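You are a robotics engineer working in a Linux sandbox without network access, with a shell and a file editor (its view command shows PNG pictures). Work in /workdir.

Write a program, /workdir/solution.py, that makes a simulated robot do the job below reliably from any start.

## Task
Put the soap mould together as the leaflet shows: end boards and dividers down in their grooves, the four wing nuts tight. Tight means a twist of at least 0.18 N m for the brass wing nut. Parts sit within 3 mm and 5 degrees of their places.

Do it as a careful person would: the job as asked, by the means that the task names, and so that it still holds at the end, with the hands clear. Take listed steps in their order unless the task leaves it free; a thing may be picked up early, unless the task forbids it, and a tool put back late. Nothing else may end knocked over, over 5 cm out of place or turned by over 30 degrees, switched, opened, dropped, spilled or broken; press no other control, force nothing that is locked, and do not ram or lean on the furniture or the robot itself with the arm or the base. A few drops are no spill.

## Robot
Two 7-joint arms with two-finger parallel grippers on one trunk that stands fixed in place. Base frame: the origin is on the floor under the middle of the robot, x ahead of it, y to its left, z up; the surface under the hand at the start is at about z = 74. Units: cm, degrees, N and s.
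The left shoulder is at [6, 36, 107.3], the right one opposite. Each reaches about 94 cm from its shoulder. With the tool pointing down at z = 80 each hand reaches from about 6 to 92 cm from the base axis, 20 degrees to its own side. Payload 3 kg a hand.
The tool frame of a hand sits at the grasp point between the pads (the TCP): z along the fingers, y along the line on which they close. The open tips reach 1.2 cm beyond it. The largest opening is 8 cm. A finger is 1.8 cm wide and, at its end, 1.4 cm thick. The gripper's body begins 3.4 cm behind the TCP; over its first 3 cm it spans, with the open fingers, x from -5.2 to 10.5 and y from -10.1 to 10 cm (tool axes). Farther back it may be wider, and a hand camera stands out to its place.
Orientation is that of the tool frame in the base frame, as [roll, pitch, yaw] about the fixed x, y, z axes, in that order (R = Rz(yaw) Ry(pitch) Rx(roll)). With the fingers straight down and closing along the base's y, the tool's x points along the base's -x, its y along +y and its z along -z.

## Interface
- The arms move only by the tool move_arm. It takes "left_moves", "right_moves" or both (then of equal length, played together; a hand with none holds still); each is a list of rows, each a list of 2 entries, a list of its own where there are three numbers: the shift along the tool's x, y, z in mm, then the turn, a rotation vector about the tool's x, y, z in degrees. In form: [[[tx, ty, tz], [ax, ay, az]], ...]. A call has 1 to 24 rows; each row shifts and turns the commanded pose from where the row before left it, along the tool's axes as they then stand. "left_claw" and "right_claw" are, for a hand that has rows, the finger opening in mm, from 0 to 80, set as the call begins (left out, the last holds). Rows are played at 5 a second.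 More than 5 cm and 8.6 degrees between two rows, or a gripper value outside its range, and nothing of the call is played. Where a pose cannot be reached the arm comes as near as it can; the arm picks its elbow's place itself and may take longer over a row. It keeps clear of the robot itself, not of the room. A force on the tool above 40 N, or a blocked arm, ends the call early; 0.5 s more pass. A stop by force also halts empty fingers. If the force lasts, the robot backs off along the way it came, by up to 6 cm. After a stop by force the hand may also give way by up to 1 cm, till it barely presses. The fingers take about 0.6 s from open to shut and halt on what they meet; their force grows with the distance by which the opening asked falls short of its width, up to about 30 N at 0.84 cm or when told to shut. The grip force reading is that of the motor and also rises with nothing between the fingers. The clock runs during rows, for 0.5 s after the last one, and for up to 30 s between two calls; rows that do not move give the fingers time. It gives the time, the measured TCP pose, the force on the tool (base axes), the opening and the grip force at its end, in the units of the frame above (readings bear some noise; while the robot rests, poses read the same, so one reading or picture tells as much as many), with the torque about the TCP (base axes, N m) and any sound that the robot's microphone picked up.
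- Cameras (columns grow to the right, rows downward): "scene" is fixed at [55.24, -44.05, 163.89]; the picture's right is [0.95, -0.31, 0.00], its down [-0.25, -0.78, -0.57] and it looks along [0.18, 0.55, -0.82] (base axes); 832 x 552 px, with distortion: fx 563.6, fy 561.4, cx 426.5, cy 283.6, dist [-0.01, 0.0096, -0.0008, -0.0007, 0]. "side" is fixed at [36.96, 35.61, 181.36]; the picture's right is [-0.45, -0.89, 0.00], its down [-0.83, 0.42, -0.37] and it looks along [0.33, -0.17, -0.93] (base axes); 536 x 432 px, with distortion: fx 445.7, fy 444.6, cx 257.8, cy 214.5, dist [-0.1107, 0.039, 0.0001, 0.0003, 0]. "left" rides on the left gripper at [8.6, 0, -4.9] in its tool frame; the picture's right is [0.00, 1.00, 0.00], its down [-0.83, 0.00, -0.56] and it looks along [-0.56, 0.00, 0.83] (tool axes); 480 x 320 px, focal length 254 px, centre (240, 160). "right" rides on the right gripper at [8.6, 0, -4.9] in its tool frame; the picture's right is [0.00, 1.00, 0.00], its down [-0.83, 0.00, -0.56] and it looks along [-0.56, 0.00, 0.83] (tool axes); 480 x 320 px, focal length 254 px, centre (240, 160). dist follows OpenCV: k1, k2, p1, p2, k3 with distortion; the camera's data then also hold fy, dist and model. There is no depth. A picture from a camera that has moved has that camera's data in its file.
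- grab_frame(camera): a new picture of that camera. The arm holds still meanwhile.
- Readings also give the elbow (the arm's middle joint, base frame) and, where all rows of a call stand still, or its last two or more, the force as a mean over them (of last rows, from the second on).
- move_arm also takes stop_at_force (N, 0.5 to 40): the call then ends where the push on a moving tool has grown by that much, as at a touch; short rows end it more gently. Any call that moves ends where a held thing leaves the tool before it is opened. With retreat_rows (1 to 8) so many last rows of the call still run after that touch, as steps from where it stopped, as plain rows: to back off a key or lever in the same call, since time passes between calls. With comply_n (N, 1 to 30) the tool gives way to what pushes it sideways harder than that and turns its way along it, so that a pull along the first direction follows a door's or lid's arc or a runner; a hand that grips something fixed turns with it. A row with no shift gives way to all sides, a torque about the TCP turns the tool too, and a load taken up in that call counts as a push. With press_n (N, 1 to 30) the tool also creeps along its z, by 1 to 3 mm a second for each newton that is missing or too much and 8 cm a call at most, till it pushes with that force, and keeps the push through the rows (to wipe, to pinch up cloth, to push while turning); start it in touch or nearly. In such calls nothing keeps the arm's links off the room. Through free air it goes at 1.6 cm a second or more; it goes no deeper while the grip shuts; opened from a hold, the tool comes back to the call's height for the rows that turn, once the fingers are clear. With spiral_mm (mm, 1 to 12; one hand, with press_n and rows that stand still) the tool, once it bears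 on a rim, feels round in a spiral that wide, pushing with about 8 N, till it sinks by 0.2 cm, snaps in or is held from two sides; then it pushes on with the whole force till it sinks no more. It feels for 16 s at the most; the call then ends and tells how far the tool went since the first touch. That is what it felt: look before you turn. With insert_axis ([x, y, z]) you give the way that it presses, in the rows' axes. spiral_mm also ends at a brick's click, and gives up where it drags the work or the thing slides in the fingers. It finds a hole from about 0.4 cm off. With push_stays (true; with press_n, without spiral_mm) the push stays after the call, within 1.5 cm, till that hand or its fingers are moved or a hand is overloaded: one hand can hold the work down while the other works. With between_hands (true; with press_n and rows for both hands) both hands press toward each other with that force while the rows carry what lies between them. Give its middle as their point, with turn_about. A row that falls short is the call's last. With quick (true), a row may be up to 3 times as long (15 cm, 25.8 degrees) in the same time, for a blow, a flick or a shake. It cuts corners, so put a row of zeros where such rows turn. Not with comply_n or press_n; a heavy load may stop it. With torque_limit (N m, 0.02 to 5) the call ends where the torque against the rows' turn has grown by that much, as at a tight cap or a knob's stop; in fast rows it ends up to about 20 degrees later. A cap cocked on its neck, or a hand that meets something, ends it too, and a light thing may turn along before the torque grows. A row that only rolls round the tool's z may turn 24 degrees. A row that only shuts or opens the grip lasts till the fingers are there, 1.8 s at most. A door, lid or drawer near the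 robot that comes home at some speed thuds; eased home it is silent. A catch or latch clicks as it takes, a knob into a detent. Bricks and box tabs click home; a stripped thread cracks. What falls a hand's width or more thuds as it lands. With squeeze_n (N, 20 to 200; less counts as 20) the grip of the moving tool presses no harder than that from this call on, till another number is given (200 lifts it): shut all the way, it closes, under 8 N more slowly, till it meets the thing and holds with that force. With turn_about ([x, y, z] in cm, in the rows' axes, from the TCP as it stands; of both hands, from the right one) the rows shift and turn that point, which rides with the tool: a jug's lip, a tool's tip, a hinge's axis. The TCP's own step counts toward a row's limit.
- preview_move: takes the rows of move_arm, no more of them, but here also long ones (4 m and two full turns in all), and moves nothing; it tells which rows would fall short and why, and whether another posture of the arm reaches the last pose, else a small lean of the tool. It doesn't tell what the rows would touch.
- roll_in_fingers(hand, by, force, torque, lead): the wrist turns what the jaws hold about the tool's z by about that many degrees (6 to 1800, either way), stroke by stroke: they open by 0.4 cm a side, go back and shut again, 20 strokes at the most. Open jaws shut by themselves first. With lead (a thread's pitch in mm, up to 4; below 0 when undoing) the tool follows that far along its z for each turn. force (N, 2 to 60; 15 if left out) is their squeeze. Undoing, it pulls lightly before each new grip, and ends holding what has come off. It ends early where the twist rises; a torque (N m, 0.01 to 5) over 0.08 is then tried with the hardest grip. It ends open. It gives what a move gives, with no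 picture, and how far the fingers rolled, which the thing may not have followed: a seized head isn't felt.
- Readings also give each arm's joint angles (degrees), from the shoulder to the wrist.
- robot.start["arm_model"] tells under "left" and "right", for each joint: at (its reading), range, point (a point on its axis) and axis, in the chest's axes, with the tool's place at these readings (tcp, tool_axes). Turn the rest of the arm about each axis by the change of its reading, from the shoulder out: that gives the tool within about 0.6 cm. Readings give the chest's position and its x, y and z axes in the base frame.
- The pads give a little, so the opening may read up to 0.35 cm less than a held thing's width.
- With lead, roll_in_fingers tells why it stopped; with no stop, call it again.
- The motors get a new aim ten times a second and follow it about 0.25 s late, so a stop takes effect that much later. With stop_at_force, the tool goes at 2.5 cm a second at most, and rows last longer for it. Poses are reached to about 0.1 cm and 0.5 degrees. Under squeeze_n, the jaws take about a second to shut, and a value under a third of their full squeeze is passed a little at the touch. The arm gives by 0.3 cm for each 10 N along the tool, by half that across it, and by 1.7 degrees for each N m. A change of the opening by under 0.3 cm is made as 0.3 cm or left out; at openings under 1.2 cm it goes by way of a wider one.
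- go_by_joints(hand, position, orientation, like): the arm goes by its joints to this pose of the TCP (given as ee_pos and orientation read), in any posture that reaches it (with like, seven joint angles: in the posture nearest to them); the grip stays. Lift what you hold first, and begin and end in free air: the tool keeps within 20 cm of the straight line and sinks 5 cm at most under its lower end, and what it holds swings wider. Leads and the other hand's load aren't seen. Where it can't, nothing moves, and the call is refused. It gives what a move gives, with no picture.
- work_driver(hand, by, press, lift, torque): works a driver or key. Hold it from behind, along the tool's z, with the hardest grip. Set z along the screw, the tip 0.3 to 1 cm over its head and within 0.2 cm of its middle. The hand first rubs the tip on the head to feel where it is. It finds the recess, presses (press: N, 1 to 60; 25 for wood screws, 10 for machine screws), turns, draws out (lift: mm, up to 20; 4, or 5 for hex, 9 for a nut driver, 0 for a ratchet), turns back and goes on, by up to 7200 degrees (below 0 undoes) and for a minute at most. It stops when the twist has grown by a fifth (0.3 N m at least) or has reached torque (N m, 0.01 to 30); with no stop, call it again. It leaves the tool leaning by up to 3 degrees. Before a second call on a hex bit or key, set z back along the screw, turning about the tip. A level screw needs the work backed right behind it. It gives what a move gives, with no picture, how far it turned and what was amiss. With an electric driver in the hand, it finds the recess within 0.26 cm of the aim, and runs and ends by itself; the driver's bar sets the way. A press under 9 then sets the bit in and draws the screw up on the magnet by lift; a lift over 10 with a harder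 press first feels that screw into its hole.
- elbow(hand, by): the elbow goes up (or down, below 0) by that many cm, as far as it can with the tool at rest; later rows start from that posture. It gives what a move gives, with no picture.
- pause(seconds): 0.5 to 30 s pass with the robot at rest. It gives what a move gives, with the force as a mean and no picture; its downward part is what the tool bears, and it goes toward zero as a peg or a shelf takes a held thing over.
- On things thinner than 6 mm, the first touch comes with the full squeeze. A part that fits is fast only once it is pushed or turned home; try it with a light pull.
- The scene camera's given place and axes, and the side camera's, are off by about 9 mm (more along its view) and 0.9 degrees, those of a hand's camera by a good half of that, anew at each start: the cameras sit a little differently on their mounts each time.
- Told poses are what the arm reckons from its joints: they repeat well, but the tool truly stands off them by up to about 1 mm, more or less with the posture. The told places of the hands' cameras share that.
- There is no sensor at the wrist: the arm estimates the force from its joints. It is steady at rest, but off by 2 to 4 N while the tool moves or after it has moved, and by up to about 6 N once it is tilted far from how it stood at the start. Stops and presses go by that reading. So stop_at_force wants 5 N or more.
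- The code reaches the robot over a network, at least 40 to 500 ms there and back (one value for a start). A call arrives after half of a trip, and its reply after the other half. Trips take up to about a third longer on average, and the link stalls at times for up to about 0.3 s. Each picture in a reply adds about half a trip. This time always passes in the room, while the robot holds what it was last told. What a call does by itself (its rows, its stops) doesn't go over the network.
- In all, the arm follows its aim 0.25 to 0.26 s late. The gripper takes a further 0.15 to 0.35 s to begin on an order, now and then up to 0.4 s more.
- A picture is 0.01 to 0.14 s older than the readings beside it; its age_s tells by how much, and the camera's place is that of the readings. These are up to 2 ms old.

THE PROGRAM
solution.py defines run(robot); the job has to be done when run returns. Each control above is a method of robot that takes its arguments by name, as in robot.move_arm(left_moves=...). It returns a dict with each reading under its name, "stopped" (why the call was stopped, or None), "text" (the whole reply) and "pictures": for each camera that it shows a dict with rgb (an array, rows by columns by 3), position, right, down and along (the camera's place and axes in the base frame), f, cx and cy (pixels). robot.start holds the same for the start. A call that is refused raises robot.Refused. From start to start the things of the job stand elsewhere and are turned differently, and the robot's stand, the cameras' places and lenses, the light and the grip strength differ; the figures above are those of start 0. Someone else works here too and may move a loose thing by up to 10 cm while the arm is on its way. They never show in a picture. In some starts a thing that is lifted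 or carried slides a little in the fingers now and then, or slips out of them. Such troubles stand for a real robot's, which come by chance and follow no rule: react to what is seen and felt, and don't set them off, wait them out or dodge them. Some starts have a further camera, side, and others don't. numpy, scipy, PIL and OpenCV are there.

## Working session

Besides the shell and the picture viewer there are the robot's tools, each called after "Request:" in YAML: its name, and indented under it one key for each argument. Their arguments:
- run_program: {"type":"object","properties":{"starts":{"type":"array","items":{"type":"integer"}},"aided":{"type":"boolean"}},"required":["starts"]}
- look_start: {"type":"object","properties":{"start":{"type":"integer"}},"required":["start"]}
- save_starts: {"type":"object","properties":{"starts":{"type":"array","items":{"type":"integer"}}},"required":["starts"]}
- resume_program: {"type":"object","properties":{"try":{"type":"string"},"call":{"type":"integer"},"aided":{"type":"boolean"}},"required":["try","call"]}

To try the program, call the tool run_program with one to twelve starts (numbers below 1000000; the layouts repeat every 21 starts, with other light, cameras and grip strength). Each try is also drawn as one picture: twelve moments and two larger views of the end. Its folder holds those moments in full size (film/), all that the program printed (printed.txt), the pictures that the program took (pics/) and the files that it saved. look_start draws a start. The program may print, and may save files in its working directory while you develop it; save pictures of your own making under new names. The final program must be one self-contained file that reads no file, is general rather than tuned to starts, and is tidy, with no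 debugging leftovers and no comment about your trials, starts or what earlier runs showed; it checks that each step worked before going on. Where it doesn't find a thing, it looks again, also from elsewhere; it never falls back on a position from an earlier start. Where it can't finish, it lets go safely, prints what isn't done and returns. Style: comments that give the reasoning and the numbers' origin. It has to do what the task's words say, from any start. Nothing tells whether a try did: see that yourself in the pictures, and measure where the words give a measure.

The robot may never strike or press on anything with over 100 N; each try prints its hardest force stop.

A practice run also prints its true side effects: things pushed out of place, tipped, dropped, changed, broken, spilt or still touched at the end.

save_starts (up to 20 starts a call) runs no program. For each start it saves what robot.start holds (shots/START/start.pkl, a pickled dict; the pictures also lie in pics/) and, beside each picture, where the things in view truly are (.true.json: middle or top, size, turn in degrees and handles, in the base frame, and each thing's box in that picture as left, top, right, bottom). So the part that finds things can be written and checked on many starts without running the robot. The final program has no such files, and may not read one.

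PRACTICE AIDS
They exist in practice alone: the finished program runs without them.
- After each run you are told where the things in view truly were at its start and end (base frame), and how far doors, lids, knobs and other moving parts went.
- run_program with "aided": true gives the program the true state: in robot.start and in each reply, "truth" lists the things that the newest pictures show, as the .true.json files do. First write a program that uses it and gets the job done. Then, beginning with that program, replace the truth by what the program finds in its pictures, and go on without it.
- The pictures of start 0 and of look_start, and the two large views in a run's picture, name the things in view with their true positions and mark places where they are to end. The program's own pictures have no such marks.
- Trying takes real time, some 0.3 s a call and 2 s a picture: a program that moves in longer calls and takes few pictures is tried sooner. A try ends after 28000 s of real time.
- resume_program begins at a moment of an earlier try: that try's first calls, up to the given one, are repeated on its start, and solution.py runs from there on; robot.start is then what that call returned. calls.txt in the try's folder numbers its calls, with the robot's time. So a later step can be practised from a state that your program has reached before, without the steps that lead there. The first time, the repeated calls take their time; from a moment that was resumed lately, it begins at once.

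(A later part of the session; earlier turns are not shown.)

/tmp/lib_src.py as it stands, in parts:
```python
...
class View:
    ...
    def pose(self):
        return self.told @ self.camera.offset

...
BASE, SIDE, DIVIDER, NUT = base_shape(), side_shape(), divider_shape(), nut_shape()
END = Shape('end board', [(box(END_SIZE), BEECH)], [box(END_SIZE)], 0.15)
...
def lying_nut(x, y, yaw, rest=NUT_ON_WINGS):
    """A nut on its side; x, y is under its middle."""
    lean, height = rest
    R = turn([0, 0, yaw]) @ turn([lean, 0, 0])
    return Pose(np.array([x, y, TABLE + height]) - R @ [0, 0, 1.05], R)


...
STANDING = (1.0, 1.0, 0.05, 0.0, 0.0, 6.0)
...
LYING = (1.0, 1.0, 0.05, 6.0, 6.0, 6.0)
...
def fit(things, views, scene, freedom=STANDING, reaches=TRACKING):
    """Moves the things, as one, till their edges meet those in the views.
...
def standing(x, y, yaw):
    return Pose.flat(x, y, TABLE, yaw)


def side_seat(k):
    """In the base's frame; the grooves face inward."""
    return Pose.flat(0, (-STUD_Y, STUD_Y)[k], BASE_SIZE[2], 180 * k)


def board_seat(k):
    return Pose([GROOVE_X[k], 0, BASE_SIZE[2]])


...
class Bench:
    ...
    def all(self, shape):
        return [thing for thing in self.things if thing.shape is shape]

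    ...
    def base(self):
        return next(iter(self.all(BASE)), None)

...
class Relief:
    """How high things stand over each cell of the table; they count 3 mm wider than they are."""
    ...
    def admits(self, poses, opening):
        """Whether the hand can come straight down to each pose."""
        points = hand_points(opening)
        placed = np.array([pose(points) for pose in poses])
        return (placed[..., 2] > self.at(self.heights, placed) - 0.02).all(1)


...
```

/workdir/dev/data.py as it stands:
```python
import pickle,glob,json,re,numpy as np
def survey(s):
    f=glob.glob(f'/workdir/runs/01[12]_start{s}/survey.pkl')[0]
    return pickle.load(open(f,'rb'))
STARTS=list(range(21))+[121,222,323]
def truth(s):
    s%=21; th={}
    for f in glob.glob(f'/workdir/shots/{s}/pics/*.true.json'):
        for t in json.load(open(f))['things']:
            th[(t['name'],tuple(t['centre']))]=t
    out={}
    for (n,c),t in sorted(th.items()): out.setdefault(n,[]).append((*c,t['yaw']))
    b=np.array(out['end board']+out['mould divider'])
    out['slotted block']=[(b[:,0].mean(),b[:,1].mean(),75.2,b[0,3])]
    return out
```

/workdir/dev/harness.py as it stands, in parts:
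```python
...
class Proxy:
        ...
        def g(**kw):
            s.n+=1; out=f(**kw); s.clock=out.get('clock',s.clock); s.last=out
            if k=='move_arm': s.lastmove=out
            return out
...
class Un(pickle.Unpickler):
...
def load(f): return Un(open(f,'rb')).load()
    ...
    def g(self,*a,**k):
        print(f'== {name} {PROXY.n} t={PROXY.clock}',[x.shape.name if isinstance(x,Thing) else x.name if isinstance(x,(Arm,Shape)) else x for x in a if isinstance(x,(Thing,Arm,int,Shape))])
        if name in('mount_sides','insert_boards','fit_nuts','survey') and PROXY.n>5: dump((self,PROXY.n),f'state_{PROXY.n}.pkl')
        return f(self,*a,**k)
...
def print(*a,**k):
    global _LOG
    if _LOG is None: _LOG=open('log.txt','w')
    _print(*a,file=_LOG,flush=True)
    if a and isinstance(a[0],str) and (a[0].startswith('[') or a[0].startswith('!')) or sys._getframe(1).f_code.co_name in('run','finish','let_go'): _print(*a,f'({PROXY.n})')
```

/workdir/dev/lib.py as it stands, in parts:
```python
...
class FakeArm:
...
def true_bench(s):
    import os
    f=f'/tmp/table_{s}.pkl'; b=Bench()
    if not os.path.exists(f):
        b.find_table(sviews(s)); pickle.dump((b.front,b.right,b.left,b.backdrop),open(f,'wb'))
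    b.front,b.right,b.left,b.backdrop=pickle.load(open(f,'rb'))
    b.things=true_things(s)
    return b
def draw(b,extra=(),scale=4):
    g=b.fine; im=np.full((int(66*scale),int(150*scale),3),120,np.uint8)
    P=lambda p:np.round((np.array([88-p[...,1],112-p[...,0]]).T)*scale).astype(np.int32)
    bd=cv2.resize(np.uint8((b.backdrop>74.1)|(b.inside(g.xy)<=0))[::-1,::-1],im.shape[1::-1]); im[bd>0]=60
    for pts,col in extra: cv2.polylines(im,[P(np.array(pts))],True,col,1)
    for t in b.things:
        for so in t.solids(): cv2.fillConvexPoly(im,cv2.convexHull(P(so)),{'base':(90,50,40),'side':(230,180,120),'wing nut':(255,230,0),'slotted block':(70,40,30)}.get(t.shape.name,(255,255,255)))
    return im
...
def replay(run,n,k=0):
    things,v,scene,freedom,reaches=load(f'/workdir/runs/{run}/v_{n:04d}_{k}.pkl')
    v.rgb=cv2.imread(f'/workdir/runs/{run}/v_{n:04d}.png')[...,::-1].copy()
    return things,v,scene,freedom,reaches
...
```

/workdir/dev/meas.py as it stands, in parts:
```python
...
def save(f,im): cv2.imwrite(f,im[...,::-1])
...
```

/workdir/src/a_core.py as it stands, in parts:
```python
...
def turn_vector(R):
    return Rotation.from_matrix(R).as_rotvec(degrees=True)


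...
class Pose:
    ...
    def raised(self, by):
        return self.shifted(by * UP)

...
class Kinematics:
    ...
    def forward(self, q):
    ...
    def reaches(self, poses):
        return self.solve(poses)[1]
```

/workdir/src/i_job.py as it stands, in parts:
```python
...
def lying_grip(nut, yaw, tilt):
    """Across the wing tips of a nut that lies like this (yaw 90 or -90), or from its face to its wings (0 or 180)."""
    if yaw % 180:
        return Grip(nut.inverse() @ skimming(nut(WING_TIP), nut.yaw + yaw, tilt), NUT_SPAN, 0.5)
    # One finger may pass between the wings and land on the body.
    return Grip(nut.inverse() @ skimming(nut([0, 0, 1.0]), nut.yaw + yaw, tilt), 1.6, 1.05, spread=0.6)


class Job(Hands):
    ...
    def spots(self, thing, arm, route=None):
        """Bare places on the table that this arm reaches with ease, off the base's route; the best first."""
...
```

View /workdir/runs/032_start8/film.png

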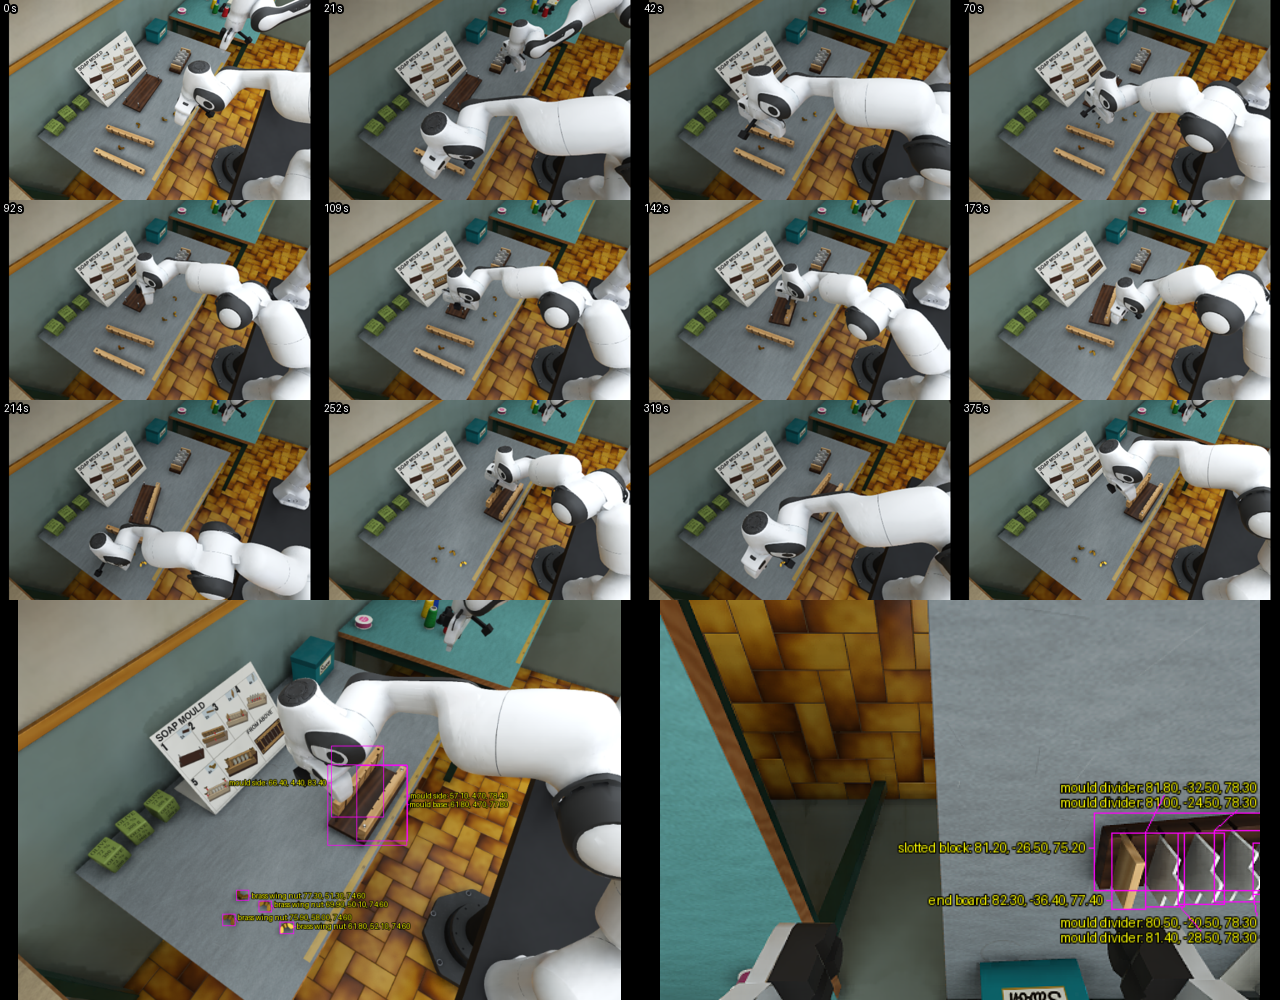

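```bash
cd /workdir && ls runs/032_start8/pics | sed -n 1,400p | grep -c . ; ls runs/032_start8/pics | tail -60 | head -30 | tr '\n' ' '; sed -n 158,172p runs/032_start8/calls.txt | cut -c1-150; dev/py <<'E'
import re
for f in sorted(glob.glob('/workdir/runs/03[12]_start*/v_*_0.pkl')):
    run=f.split('/')[-2]; n=int(f[-10:-6])
    try: things,v,scene,fr,re_=replay(run,n,0)
    except Exception as e: continue
    t=things[0]
    if t.holder and t.shape is SIDE:
        p0=t.pose
        sh=fit([t],[v],scene,(0.3,0.1,0.3,1,2,1),(0.4,0.25,0.15,0.15))
        print(run,n,round(sh,2),t.pose.p-p0.p,turn_vector(t.pose.R@p0.R.T))
E
```

```text
228
226_left.json 226_left.png 228_left.json 228_left.png 230_left.json 230_left.png 232_left.json 232_left.png 235_left.json 235_left.png 237_left.json 237_left.png 239_left.json 239_left.png 241_left.json 241_left.png 243_left.json 243_left.png 244_left.json 244_left.png 245_right.json 245_right.png 249_right.json 249_right.png 251_right.json 251_right.png 253_right.json 253_right.png 255_right.json 255_right.png 158 248.6 s grab_frame
159 248.8 s grab_frame
160 249.9 s move_arm
161 250.0 s grab_frame
162 251.9 s move_arm
163 251.9 s grab_frame
164 255.1 s move_arm
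165 255.1 s grab_frame
166 256.3 s move_arm
167 256.3 s grab_frame
168 257.9 s move_arm
169 259.3 s move_arm
170 259.4 s grab_frame
171 259.5 s grab_frame
172 259.6 s grab_frame
031_start0 102 1.0 [-0.062 -0.003  0.01 ] [-0.113 -0.414 -0.02 ]
031_start0 104 1.0 [-0.06   0.002  0.007] [-0.145 -0.43  -0.036]
031_start0 121 1.0 [-0.061 -0.017 -0.019] [ 0.015 -0.314  0.121]
031_start0 123 1.0 [-0.057 -0.024 -0.023] [ 0.085 -0.302  0.122]
031_start2 81 1.0 [-0.052  0.027  0.077] [-0.224 -0.51   0.003]
031_start2 83 1.0 [-0.091  0.028  0.092] [-0.188 -0.696 -0.077]
031_start2 85 1.0 [-0.092  0.026  0.095] [-0.171 -0.681 -0.071]
031_start2 87 1.0 [-0.082  0.028  0.089] [-0.198 -0.649 -0.059]
031_start2 104 1.0 [-0.087 -0.004  0.075] [ 0.197 -0.522 -0.015]
031_start2 106 1.0 [-0.09  -0.005  0.075] [ 0.195 -0.545 -0.008]
031_start2 108 1.0 [-0.09  -0.003  0.075] [ 0.201 -0.542 -0.025]
031_start2 110 1.0 [-0.096  0.001  0.078] [ 0.178 -0.568 -0.019]
031_start4 80 0.8 [-0.032 -0.012  0.038] [-0.188 -0.108 -0.048]
031_start4 82 0.8 [-0.042 -0.005  0.025] [-0.214 -0.222 -0.084]
031_start4 84 0.8 [-0.041 -0.006  0.025] [-0.199 -0.21  -0.082]
031_start4 86 0.8 [-0.037 -0.008  0.027] [-0.182 -0.18  -0.075]
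031_start4 104 0.95 [ 0.392 -0.041  0.15 ] [ 0.365  3.1   -0.755]
031_start4 106 0.9 [ 0.375 -0.056  0.045] [ 0.371  2.591 -0.724]
031_start4 108 0.9 [ 0.321 -0.058  0.041] [ 0.393  2.225 -0.635]
032_start18 48 0.8 [-0.045 -0.011  0.047] [ 0.215 -0.232  0.083]
032_start18 50 0.8 [-0.041 -0.008  0.049] [ 0.199 -0.2    0.063]
032_start18 52 0.8 [-0.043 -0.008  0.046] [ 0.205 -0.227  0.057]
032_start18 54 0.8 [-0.044 -0.008  0.045] [ 0.202 -0.231  0.063]
032_start18 109 1.0 [-0.043  0.021  0.025] [ 0.008 -0.317  0.034]
032_start18 111 0.96 [-0.036  0.015  0.017] [ 0.027 -0.303  0.053]
032_start3 59 1.0 [-0.044 -0.007  0.007] [ 0.221 -0.324  0.146]
032_start3 61 1.0 [-0.048 -0.004  0.007] [ 0.203 -0.334  0.14 ]
032_start3 63 1.0 [-0.046 -0.005  0.005] [ 0.206 -0.331  0.146]
032_start3 130 1.0 [-0.031 -0.005  0.025] [ 0.237 -0.255  0.123]
032_start3 132 1.0 [-0.028 -0.005  0.022] [ 0.255 -0.24   0.102]
032_start6 59 0.95 [-0.099 -0.002  0.034] [ 0.024 -0.493 -0.015]
032_start6 61 0.95 [-0.097 -0.001  0.016] [ 0.014 -0.566 -0.01 ]
032_start6 110 0.95 [-0.094 -0.011  0.055] [ 0.033 -0.128 -0.112]
032_start6 112 0.95 [-0.058 -0.015  0.076] [-0.003  0.165 -0.025]
032_start6 114 0.95 [-0.067 -0.015  0.068] [ 0.009  0.079 -0.031]
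032_start6 116 0.95 [-0.07  -0.016  0.075] [ 0.002  0.12  -0.02 ]
032_start8 83 1.0 [-0.016 -0.045  0.121] [ 0.089 -0.019  0.18 ]
032_start8 85 1.0 [-0.006 -0.032  0.131] [0.005 0.077 0.146]
032_start8 87 1.0 [-0.005 -0.029  0.136] [-0.034  0.101  0.153]
032_start8 159 0.95 [-0.008 -0.02   0.031] [-0.218 -0.165  0.168]
032_start8 161 0.95 [-0.009 -0.02   0.03 ] [-0.187 -0.186  0.14 ]
```

```bash
cd /workdir && ls runs/032_start8/pics/*_left.png | awk -F/ '{print $4}' | tr '\n' ' ' | cut -c300-900; cat dev/sheet.py; python3 - <<'E'
import cv2,glob,numpy as np,json
ref=cv2.imread('/workdir/runs/032_start8/v_0161.png')
fs=sorted(glob.glob('/workdir/runs/032_start8/pics/*_left.png'))
k=int(np.argmin([np.abs(cv2.imread(f).astype(int)-ref).mean() for f in fs]))
print(fs[k-3:k+5])
ims=[cv2.resize(cv2.imread(f)[:, 90:390],None,fx=1.5,fy=1.5,interpolation=cv2.INTER_CUBIC) for f in [fs[k-2],fs[k],fs[k+1],fs[k+2],fs[k+3],fs[k+4]]]
cv2.imwrite('/tmp/s.png',np.vstack([np.hstack(ims[:3]),np.hstack(ims[3:])]))
E
```

```text
099_left.png 102_left.png 103_left.png 105_left.png 107_left.png 109_left.png 112_left.png 115_left.png 116_left.png 119_left.png 123_left.png 127_left.png 129_left.png 132_left.png 135_left.png 140_left.png 143_left.png 145_left.png 149_left.png 151_left.png 156_left.png 158_left.png 160_left.png 164_left.png 166_left.png 172_left.png 174_left.png 176_left.png 179_left.png 182_left.png 186_left.png 188_left.png 189_left.png 191_left.png 194_left.png 196_left.png 198_left.png 201_left.png 202_left.png 203_left.png 226_left.png 228_left.png 230_left.png 232_left.png 235_left.png 237_left.png 239
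import sys,glob,os
from PIL import Image,ImageDraw
def sheet(files,cols,scale,out,crop=None):
    ims=[]
    for f in files:
        im=Image.open(f).convert('RGB')
        if crop: im=im.crop(crop)
        im=im.resize((int(im.width*scale),int(im.height*scale)),Image.BICUBIC if scale>=1 else Image.LANCZOS)
        ImageDraw.Draw(im).text((3,3),os.path.basename(f),fill=(255,255,0)); ims.append(im)
    w=max(i.width for i in ims);h=max(i.height for i in ims)
    rows=(len(ims)+cols-1)//cols
    S=Image.new('RGB',(cols*w,rows*h))
    for i,im in enumerate(ims): S.paste(im,((i%cols)*w,(i//cols)*h))
    S.save(out)
if __name__=='__main__':
    # sheet.py out cols scale crop|- files...
    crop=None if sys.argv[4]=='-' else tuple(map(int,sys.argv[4].split(',')))
    sheet(sys.argv[5:],int(sys.argv[2]),float(sys.argv[3]),sys.argv[1],crop)
['/workdir/runs/032_start8/pics/186_left.png', '/workdir/runs/032_start8/pics/188_left.png', '/workdir/runs/032_start8/pics/189_left.png', '/workdir/runs/032_start8/pics/191_left.png', '/workdir/runs/032_start8/pics/194_left.png', '/workdir/runs/032_start8/pics/196_left.png', '/workdir/runs/032_start8/pics/198_left.png', '/workdir/runs/032_start8/pics/201_left.png']
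```

View /tmp/s.png

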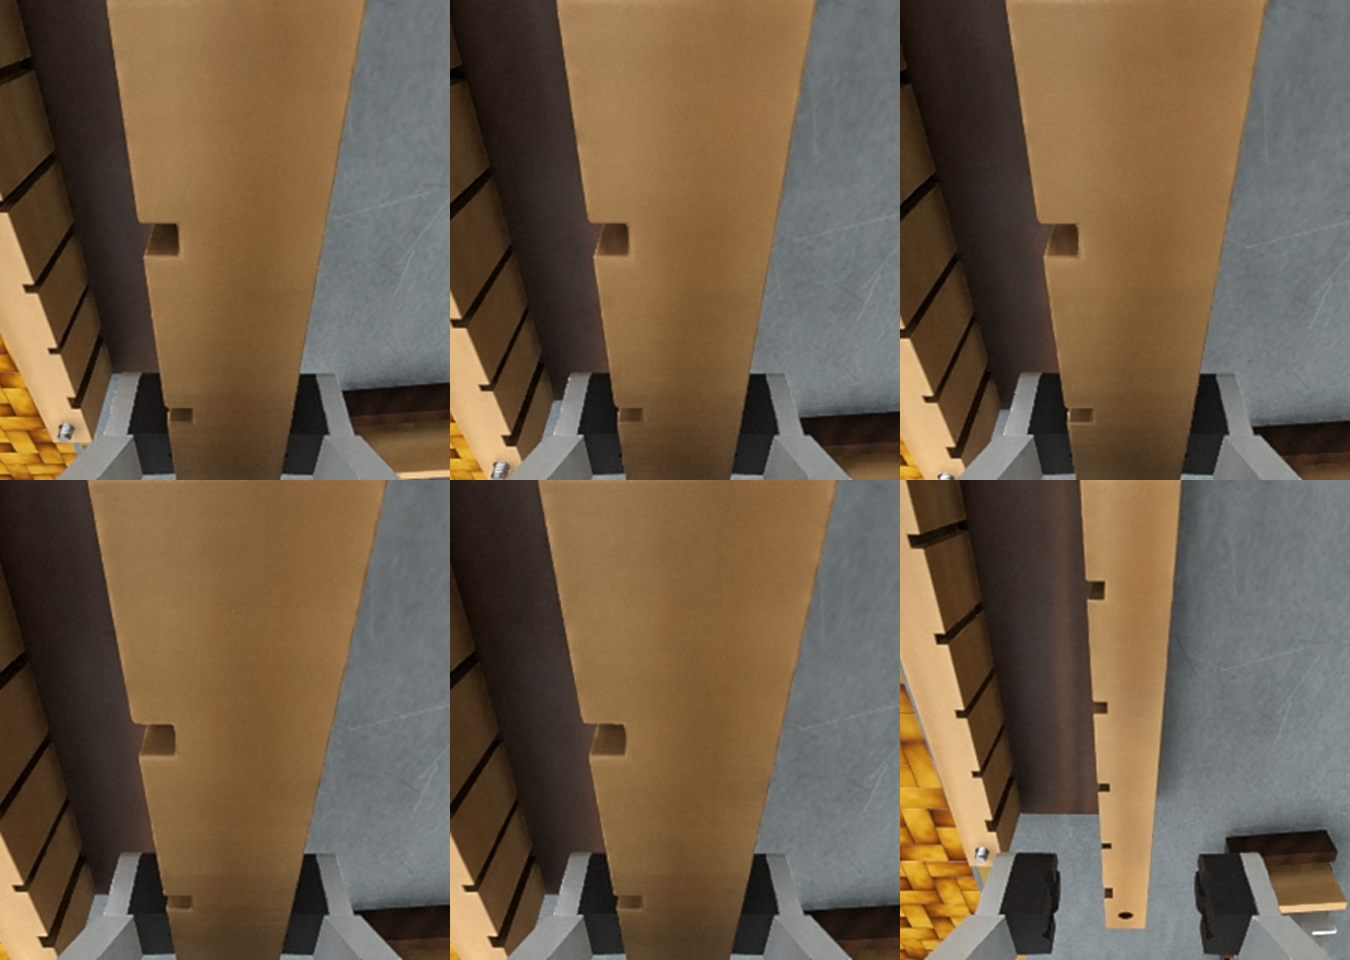

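```bash
cd /workdir && cat >> dev/lib.py <<'E'
class Dry(Job):
    """Plans without a robot."""
    def __init__(s,b): s.bench=b; s.arms=s.left,s.right=[FakeArm('left'),FakeArm('right')]; s.tight=set()
def assemble(b,x,y,yaw,boards=True):
    b.base.pose=standing(x,y,yaw)
    for k,t in enumerate(b.all(SIDE)): t.seat=k; t.pose=b.base.pose@side_seat(k)
    if boards:
        for k,t in list(zip((0,5),b.all(END)))+list(zip((1,2,3,4),b.all(DIVIDER))): t.seat=k; t.pose=b.base.pose@board_seat(k)
    return b
E
dev/py <<'E'
b=assemble(true_bench(3),63.9,4.2,-87,False); j=Dry(b)
for nut in b.all(NUT)[:3]:
    rel=Relief(b,[nut]); print(nut.middle,nut.pose.yaw, len(j.spots(nut,j.left)))
    for yaw in (90,270,0,180):
        gs=[lying_grip(nut.pose,yaw,t) for t in (-34,-20,-10,0,10,20,30,40,50)]
        P=[nut.pose@g.pose for g in gs]
        print(yaw,rel.admits(P,gs[0].opening).astype(int),j.left.kinematics.reaches(P).astype(int),j.left.kinematics.reaches([p.raised(9) for p in P]).astype(int))
k=j.left.kinematics
print(k.forward(np.array([[47,69,-41,81,-30,41,-66.]]))[2][0])
Image.fromarray(draw(b,[],6)).save('/tmp/s.png')
E
grep "^survey" runs/032_start3/log.txt | cut -c1-900; grep "add wing" runs/032_start3/log.txt | tail -12
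```

```text
[68.923 10.297 74.61 ] -98.00000000000001 132
90 [0 0 0 0 0 0 0 0 0] [0 0 1 1 1 1 0 0 0] [0 1 1 1 1 1 1 0 0]
270 [0 0 0 0 0 0 0 0 0] [0 1 1 1 1 0 0 0 0] [0 1 1 1 1 1 0 0 0]
0 [0 0 0 0 0 0 0 0 0] [1 1 1 1 1 1 1 1 1] [1 1 1 1 1 1 1 1 1]
180 [0 0 0 0 0 0 0 0 0] [0 0 0 1 1 1 1 1 1] [0 0 0 1 1 1 1 1 1]
[78.416 11.816 74.61 ] -46.0 136
90 [0 0 0 0 0 1 1 1 1] [1 1 1 1 1 0 0 0 0] [1 1 1 1 1 0 0 0 0]
270 [0 1 0 0 0 0 0 0 0] [0 0 1 1 1 1 1 1 1] [0 0 1 1 1 1 1 1 1]
0 [0 0 0 0 0 0 1 1 1] [1 1 1 1 0 0 0 0 0] [1 1 1 1 0 0 0 0 0]
180 [1 0 0 0 0 0 0 0 0] [0 0 0 0 0 0 0 0 0] [0 0 0 0 0 0 0 0 0]
[89.284 14.784 74.61 ] 136.0 132
90 [1 1 1 1 1 1 1 1 1] [0 0 0 0 0 0 0 0 0] [0 0 0 0 0 0 0 0 0]
270 [0 1 1 1 1 1 1 1 1] [0 0 0 0 0 0 0 0 0] [0 0 0 0 0 0 0 0 0]
0 [1 1 1 1 1 1 1 1 1] [0 0 0 0 0 0 0 0 0] [0 0 0 0 0 0 0 0 0]
180 [1 1 1 1 1 1 1 1 1] [0 0 0 0 0 0 0 0 0] [1 0 0 0 0 0 0 0 0]
[[  5.997  36.009 107.29 ]
 [  5.997  36.009 107.29 ]
 [ 26.111  14.432 118.611]
 [ 31.596  16.484 112.8  ]
 [ 64.944  15.966  92.062]
 [ 64.944  15.966  92.062]
 [ 75.312  18.261  83.159]]
survey 39 took 6.4 [('base', None, [77.4, -6.4, 77.9]), ('slotted block', None, [74.3, -33.8, 75.2]), ('end board', None, [69.1, -42.3, 77.4]), ('divider', None, [71.1, -38.9, 78.3]), ('divider', None, [73.2, -35.5, 78.3]), ('divider', None, [75.2, -32.0, 78.3]), ('divider', None, [77.3, -28.6, 78.3]), ('end board', None, [79.3, -25.2, 77.4]), ('side', None, [72.5, 26.5, 76.6]), ('side', None, [74.2, 33.9, 76.6]), ('wing nut', None, [69.0, 10.4, 74.7]), ('wing nut', None, [78.5, 11.8, 74.7]), ('wing nut', None, [91.7, 26.9, 74.7]), ('wing nut', None, [89.4, 14.7, 74.6])]
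  add wing nut [68.96 10.36 74.72] [0.93 0.92 0.44]
  add wing nut [78.48 11.83 74.67] [0.93 0.93 0.42]
  add wing nut [91.74 26.92 74.7 ] [0.98 0.98 0.52]
  add wing nut [89.37 14.73 74.62] [0.95 0.95 0.52]
  add wing nut [70.1  38.33 74.6 ] [1.   1.   0.51]
  add wing nut [91.94 26.94 74.61] [1.   0.98 0.34]
  add wing nut [89.43 14.68 74.6 ] [1.   0.86 0.39]
  add wing nut [78.51 11.71 74.61] [1.   1.   0.41]
  add wing nut [80.23 27.19 75.  ] [0.26 0.24 0.99]
```

```bash
cd /workdir && dev/py <<'E' 2>&1 | tail -60
rows=[]
for f in sorted(glob.glob('/workdir/runs/03[12]_start*/v_*_0.pkl')):
    run=f.split('/')[-2]; n=int(f[-10:-6])
    try: things,v,scene,fr,re_=load(f)
    except Exception as e: continue
    t=things[0]
    if t.shape is NUT and not t.holder and t.pose.lean>20 and tuple(fr)==LYING and len(re_)==3:
        things,v,scene,fr,re_=replay(run,n,0); t=things[0]; p0=t.pose; m0=t.middle
        sh=fit([t],[v],scene,LYING,re_); l=t.pose.lean; m1=t.middle; roll=np.degrees(np.arcsin(t.pose.R[2,0]))
        t.pose=lying_nut(*m0[:2],p0.yaw); sa=fit([t],[v],scene,STANDING,re_)
        print(run,n,'was',round(p0.lean),'free',round(sh,2),round(l),round(roll),'A',round(sa,2),(t.middle-m1).round(2))
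E
```

```text
031_start0 297 was 116 free 0.86 118 -1 A 0.96 [ 0.03 -0.   -0.06]
031_start0 346 was 118 free 0.96 111 0 A 0.94 [0.08 0.02 0.04]
031_start0 539 was 118 free 0.9 116 2 A 0.95 [-0.    0.03  0.04]
031_start0 584 was 114 free 0.99 105 -1 A 0.92 [-0.04  0.03 -0.02]
031_start0 598 was 96 free 0.95 99 -1 A 0.88 [-0.    0.01 -0.  ]
031_start0 612 was 114 free 0.85 117 0 A 0.98 [ 0.    0.   -0.01]
031_start0 625 was 120 free 0.91 105 -2 A 0.92 [ 0.03 -0.01 -0.01]
031_start2 239 was 114 free 1.0 114 1 A 1.0 [-0.01  0.   -0.03]
031_start2 254 was 115 free 0.94 105 0 A 0.91 [0.02 0.04 0.01]
031_start2 269 was 115 free 0.92 115 0 A 0.92 [0. 0. 0.]
031_start2 283 was 114 free 0.88 102 0 A 0.94 [-0.25 -0.14 -0.17]
031_start2 298 was 115 free 0.91 115 0 A 0.91 [0. 0. 0.]
031_start2 311 was 115 free 0.96 114 0 A 0.96 [-0.01 -0.    0.01]
031_start2 325 was 115 free 0.99 107 0 A 0.95 [-0.    0.06  0.01]
031_start3 42 was 114 free 0.98 104 1 A 0.9 [-0.02 -0.   -0.04]
031_start3 56 was 114 free 0.95 106 -1 A 0.94 [-0.01  0.01 -0.03]
031_start4 276 was 115 free 0.82 121 0 A 0.93 [ 0.02  0.01 -0.01]
031_start4 289 was 116 free 1.0 120 0 A 0.85 [0.03 0.02 0.  ]
031_start4 302 was 116 free 0.93 102 -1 A 0.91 [ 0.03 -0.14 -0.13]
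031_start4 316 was 114 free 0.94 114 -1 A 0.94 [-0.  0.  0.]
031_start4 330 was 113 free 0.89 104 -2 A 0.91 [0.05 0.01 0.  ]
031_start4 700 was 117 free 0.9 105 -2 A 0.93 [ 0.   -0.04 -0.05]
031_start4 1077 was 113 free 0.89 116 1 A 0.95 [ 0.    0.02 -0.03]
031_start4 1091 was 116 free 0.92 116 2 A 0.98 [ 0.   -0.   -0.01]
031_start4 1288 was 116 free 0.93 106 -1 A 0.93 [-0.    0.07  0.02]
031_start4 1344 was 115 free 0.93 105 1 A 0.98 [-0.01  0.04  0.02]
031_start4 1359 was 116 free 0.89 105 -2 A 0.98 [ 0.01 -0.01 -0.  ]
031_start4 1373 was 95 free 0.99 95 13 A 0.55 [0.04 0.16 0.  ]
031_start4 1389 was 111 free 0.9 101 -2 A 0.94 [-0.06 -0.21 -0.16]
031_start4 1403 was 95 free 0.94 97 -11 A 0.55 [ 0.15 -0.31 -0.02]
031_start4 1450 was 98 free 0.87 96 -12 A 0.71 [-0.04  0.   -0.04]
031_start4 1494 was 99 free 0.86 95 -12 A 0.72 [-0.06  0.02  0.  ]
031_start4 1537 was 98 free 0.87 95 -13 A 0.72 [-0.06  0.02 -0.02]
031_start4 1580 was 99 free 0.87 95 -12 A 0.74 [-0.04  0.   -0.04]
032_start18 65 was 117 free 1.0 115 2 A 0.99 [-0.    0.    0.02]
032_start18 121 was 114 free 0.84 117 1 A 0.95 [ 0.02 -0.   -0.03]
032_start18 135 was 118 free 0.91 105 -1 A 0.93 [0.02 0.03 0.01]
032_start18 184 was 116 free 0.93 104 -1 A 0.96 [ 0.03 -0.04 -0.05]
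032_start18 199 was 118 free 0.94 106 -1 A 0.97 [0.02 0.03 0.02]
032_start18 214 was 116 free 0.9 104 -1 A 0.89 [ 0.03  0.   -0.  ]
032_start18 229 was 117 free 0.89 115 0 A 0.88 [ 0.02 -0.    0.02]
032_start18 242 was 115 free 0.94 105 -1 A 0.91 [0.03 0.05 0.02]
032_start3 75 was 114 free 0.88 114 0 A 0.88 [-0.01 -0.07 -0.09]
032_start3 142 was 115 free 0.96 106 -1 A 0.98 [0.07 0.01 0.03]
032_start6 127 was 112 free 0.94 116 0 A 0.98 [ 0.    0.01 -0.02]
032_start6 141 was 118 free 0.93 114 0 A 0.93 [-0.01 -0.    0.02]
032_start6 154 was 115 free 0.9 114 0 A 0.9 [ 0.03 -0.01 -0.03]
032_start6 168 was 121 free 0.95 106 -1 A 0.96 [ 0.01  0.01 -0.  ]
032_start6 183 was 115 free 0.93 106 -1 A 0.9 [ 0.01 -0.01 -0.  ]
032_start6 198 was 115 free 0.88 119 1 A 0.97 [0.02 0.   0.01]
032_start6 211 was 119 free 0.94 106 -1 A 0.89 [-0.01 -0.01 -0.01]
032_start8 42 was 117 free 0.94 117 3 A 0.97 [-0.   -0.   -0.03]
032_start8 97 was 115 free 0.91 115 0 A 0.95 [ 0.01  0.   -0.01]
032_start8 111 was 117 free 1.0 115 0 A 1.0 [-0.    0.    0.01]
032_start8 125 was 113 free 0.85 119 -1 A 0.98 [-0.03 -0.06 -0.09]
```

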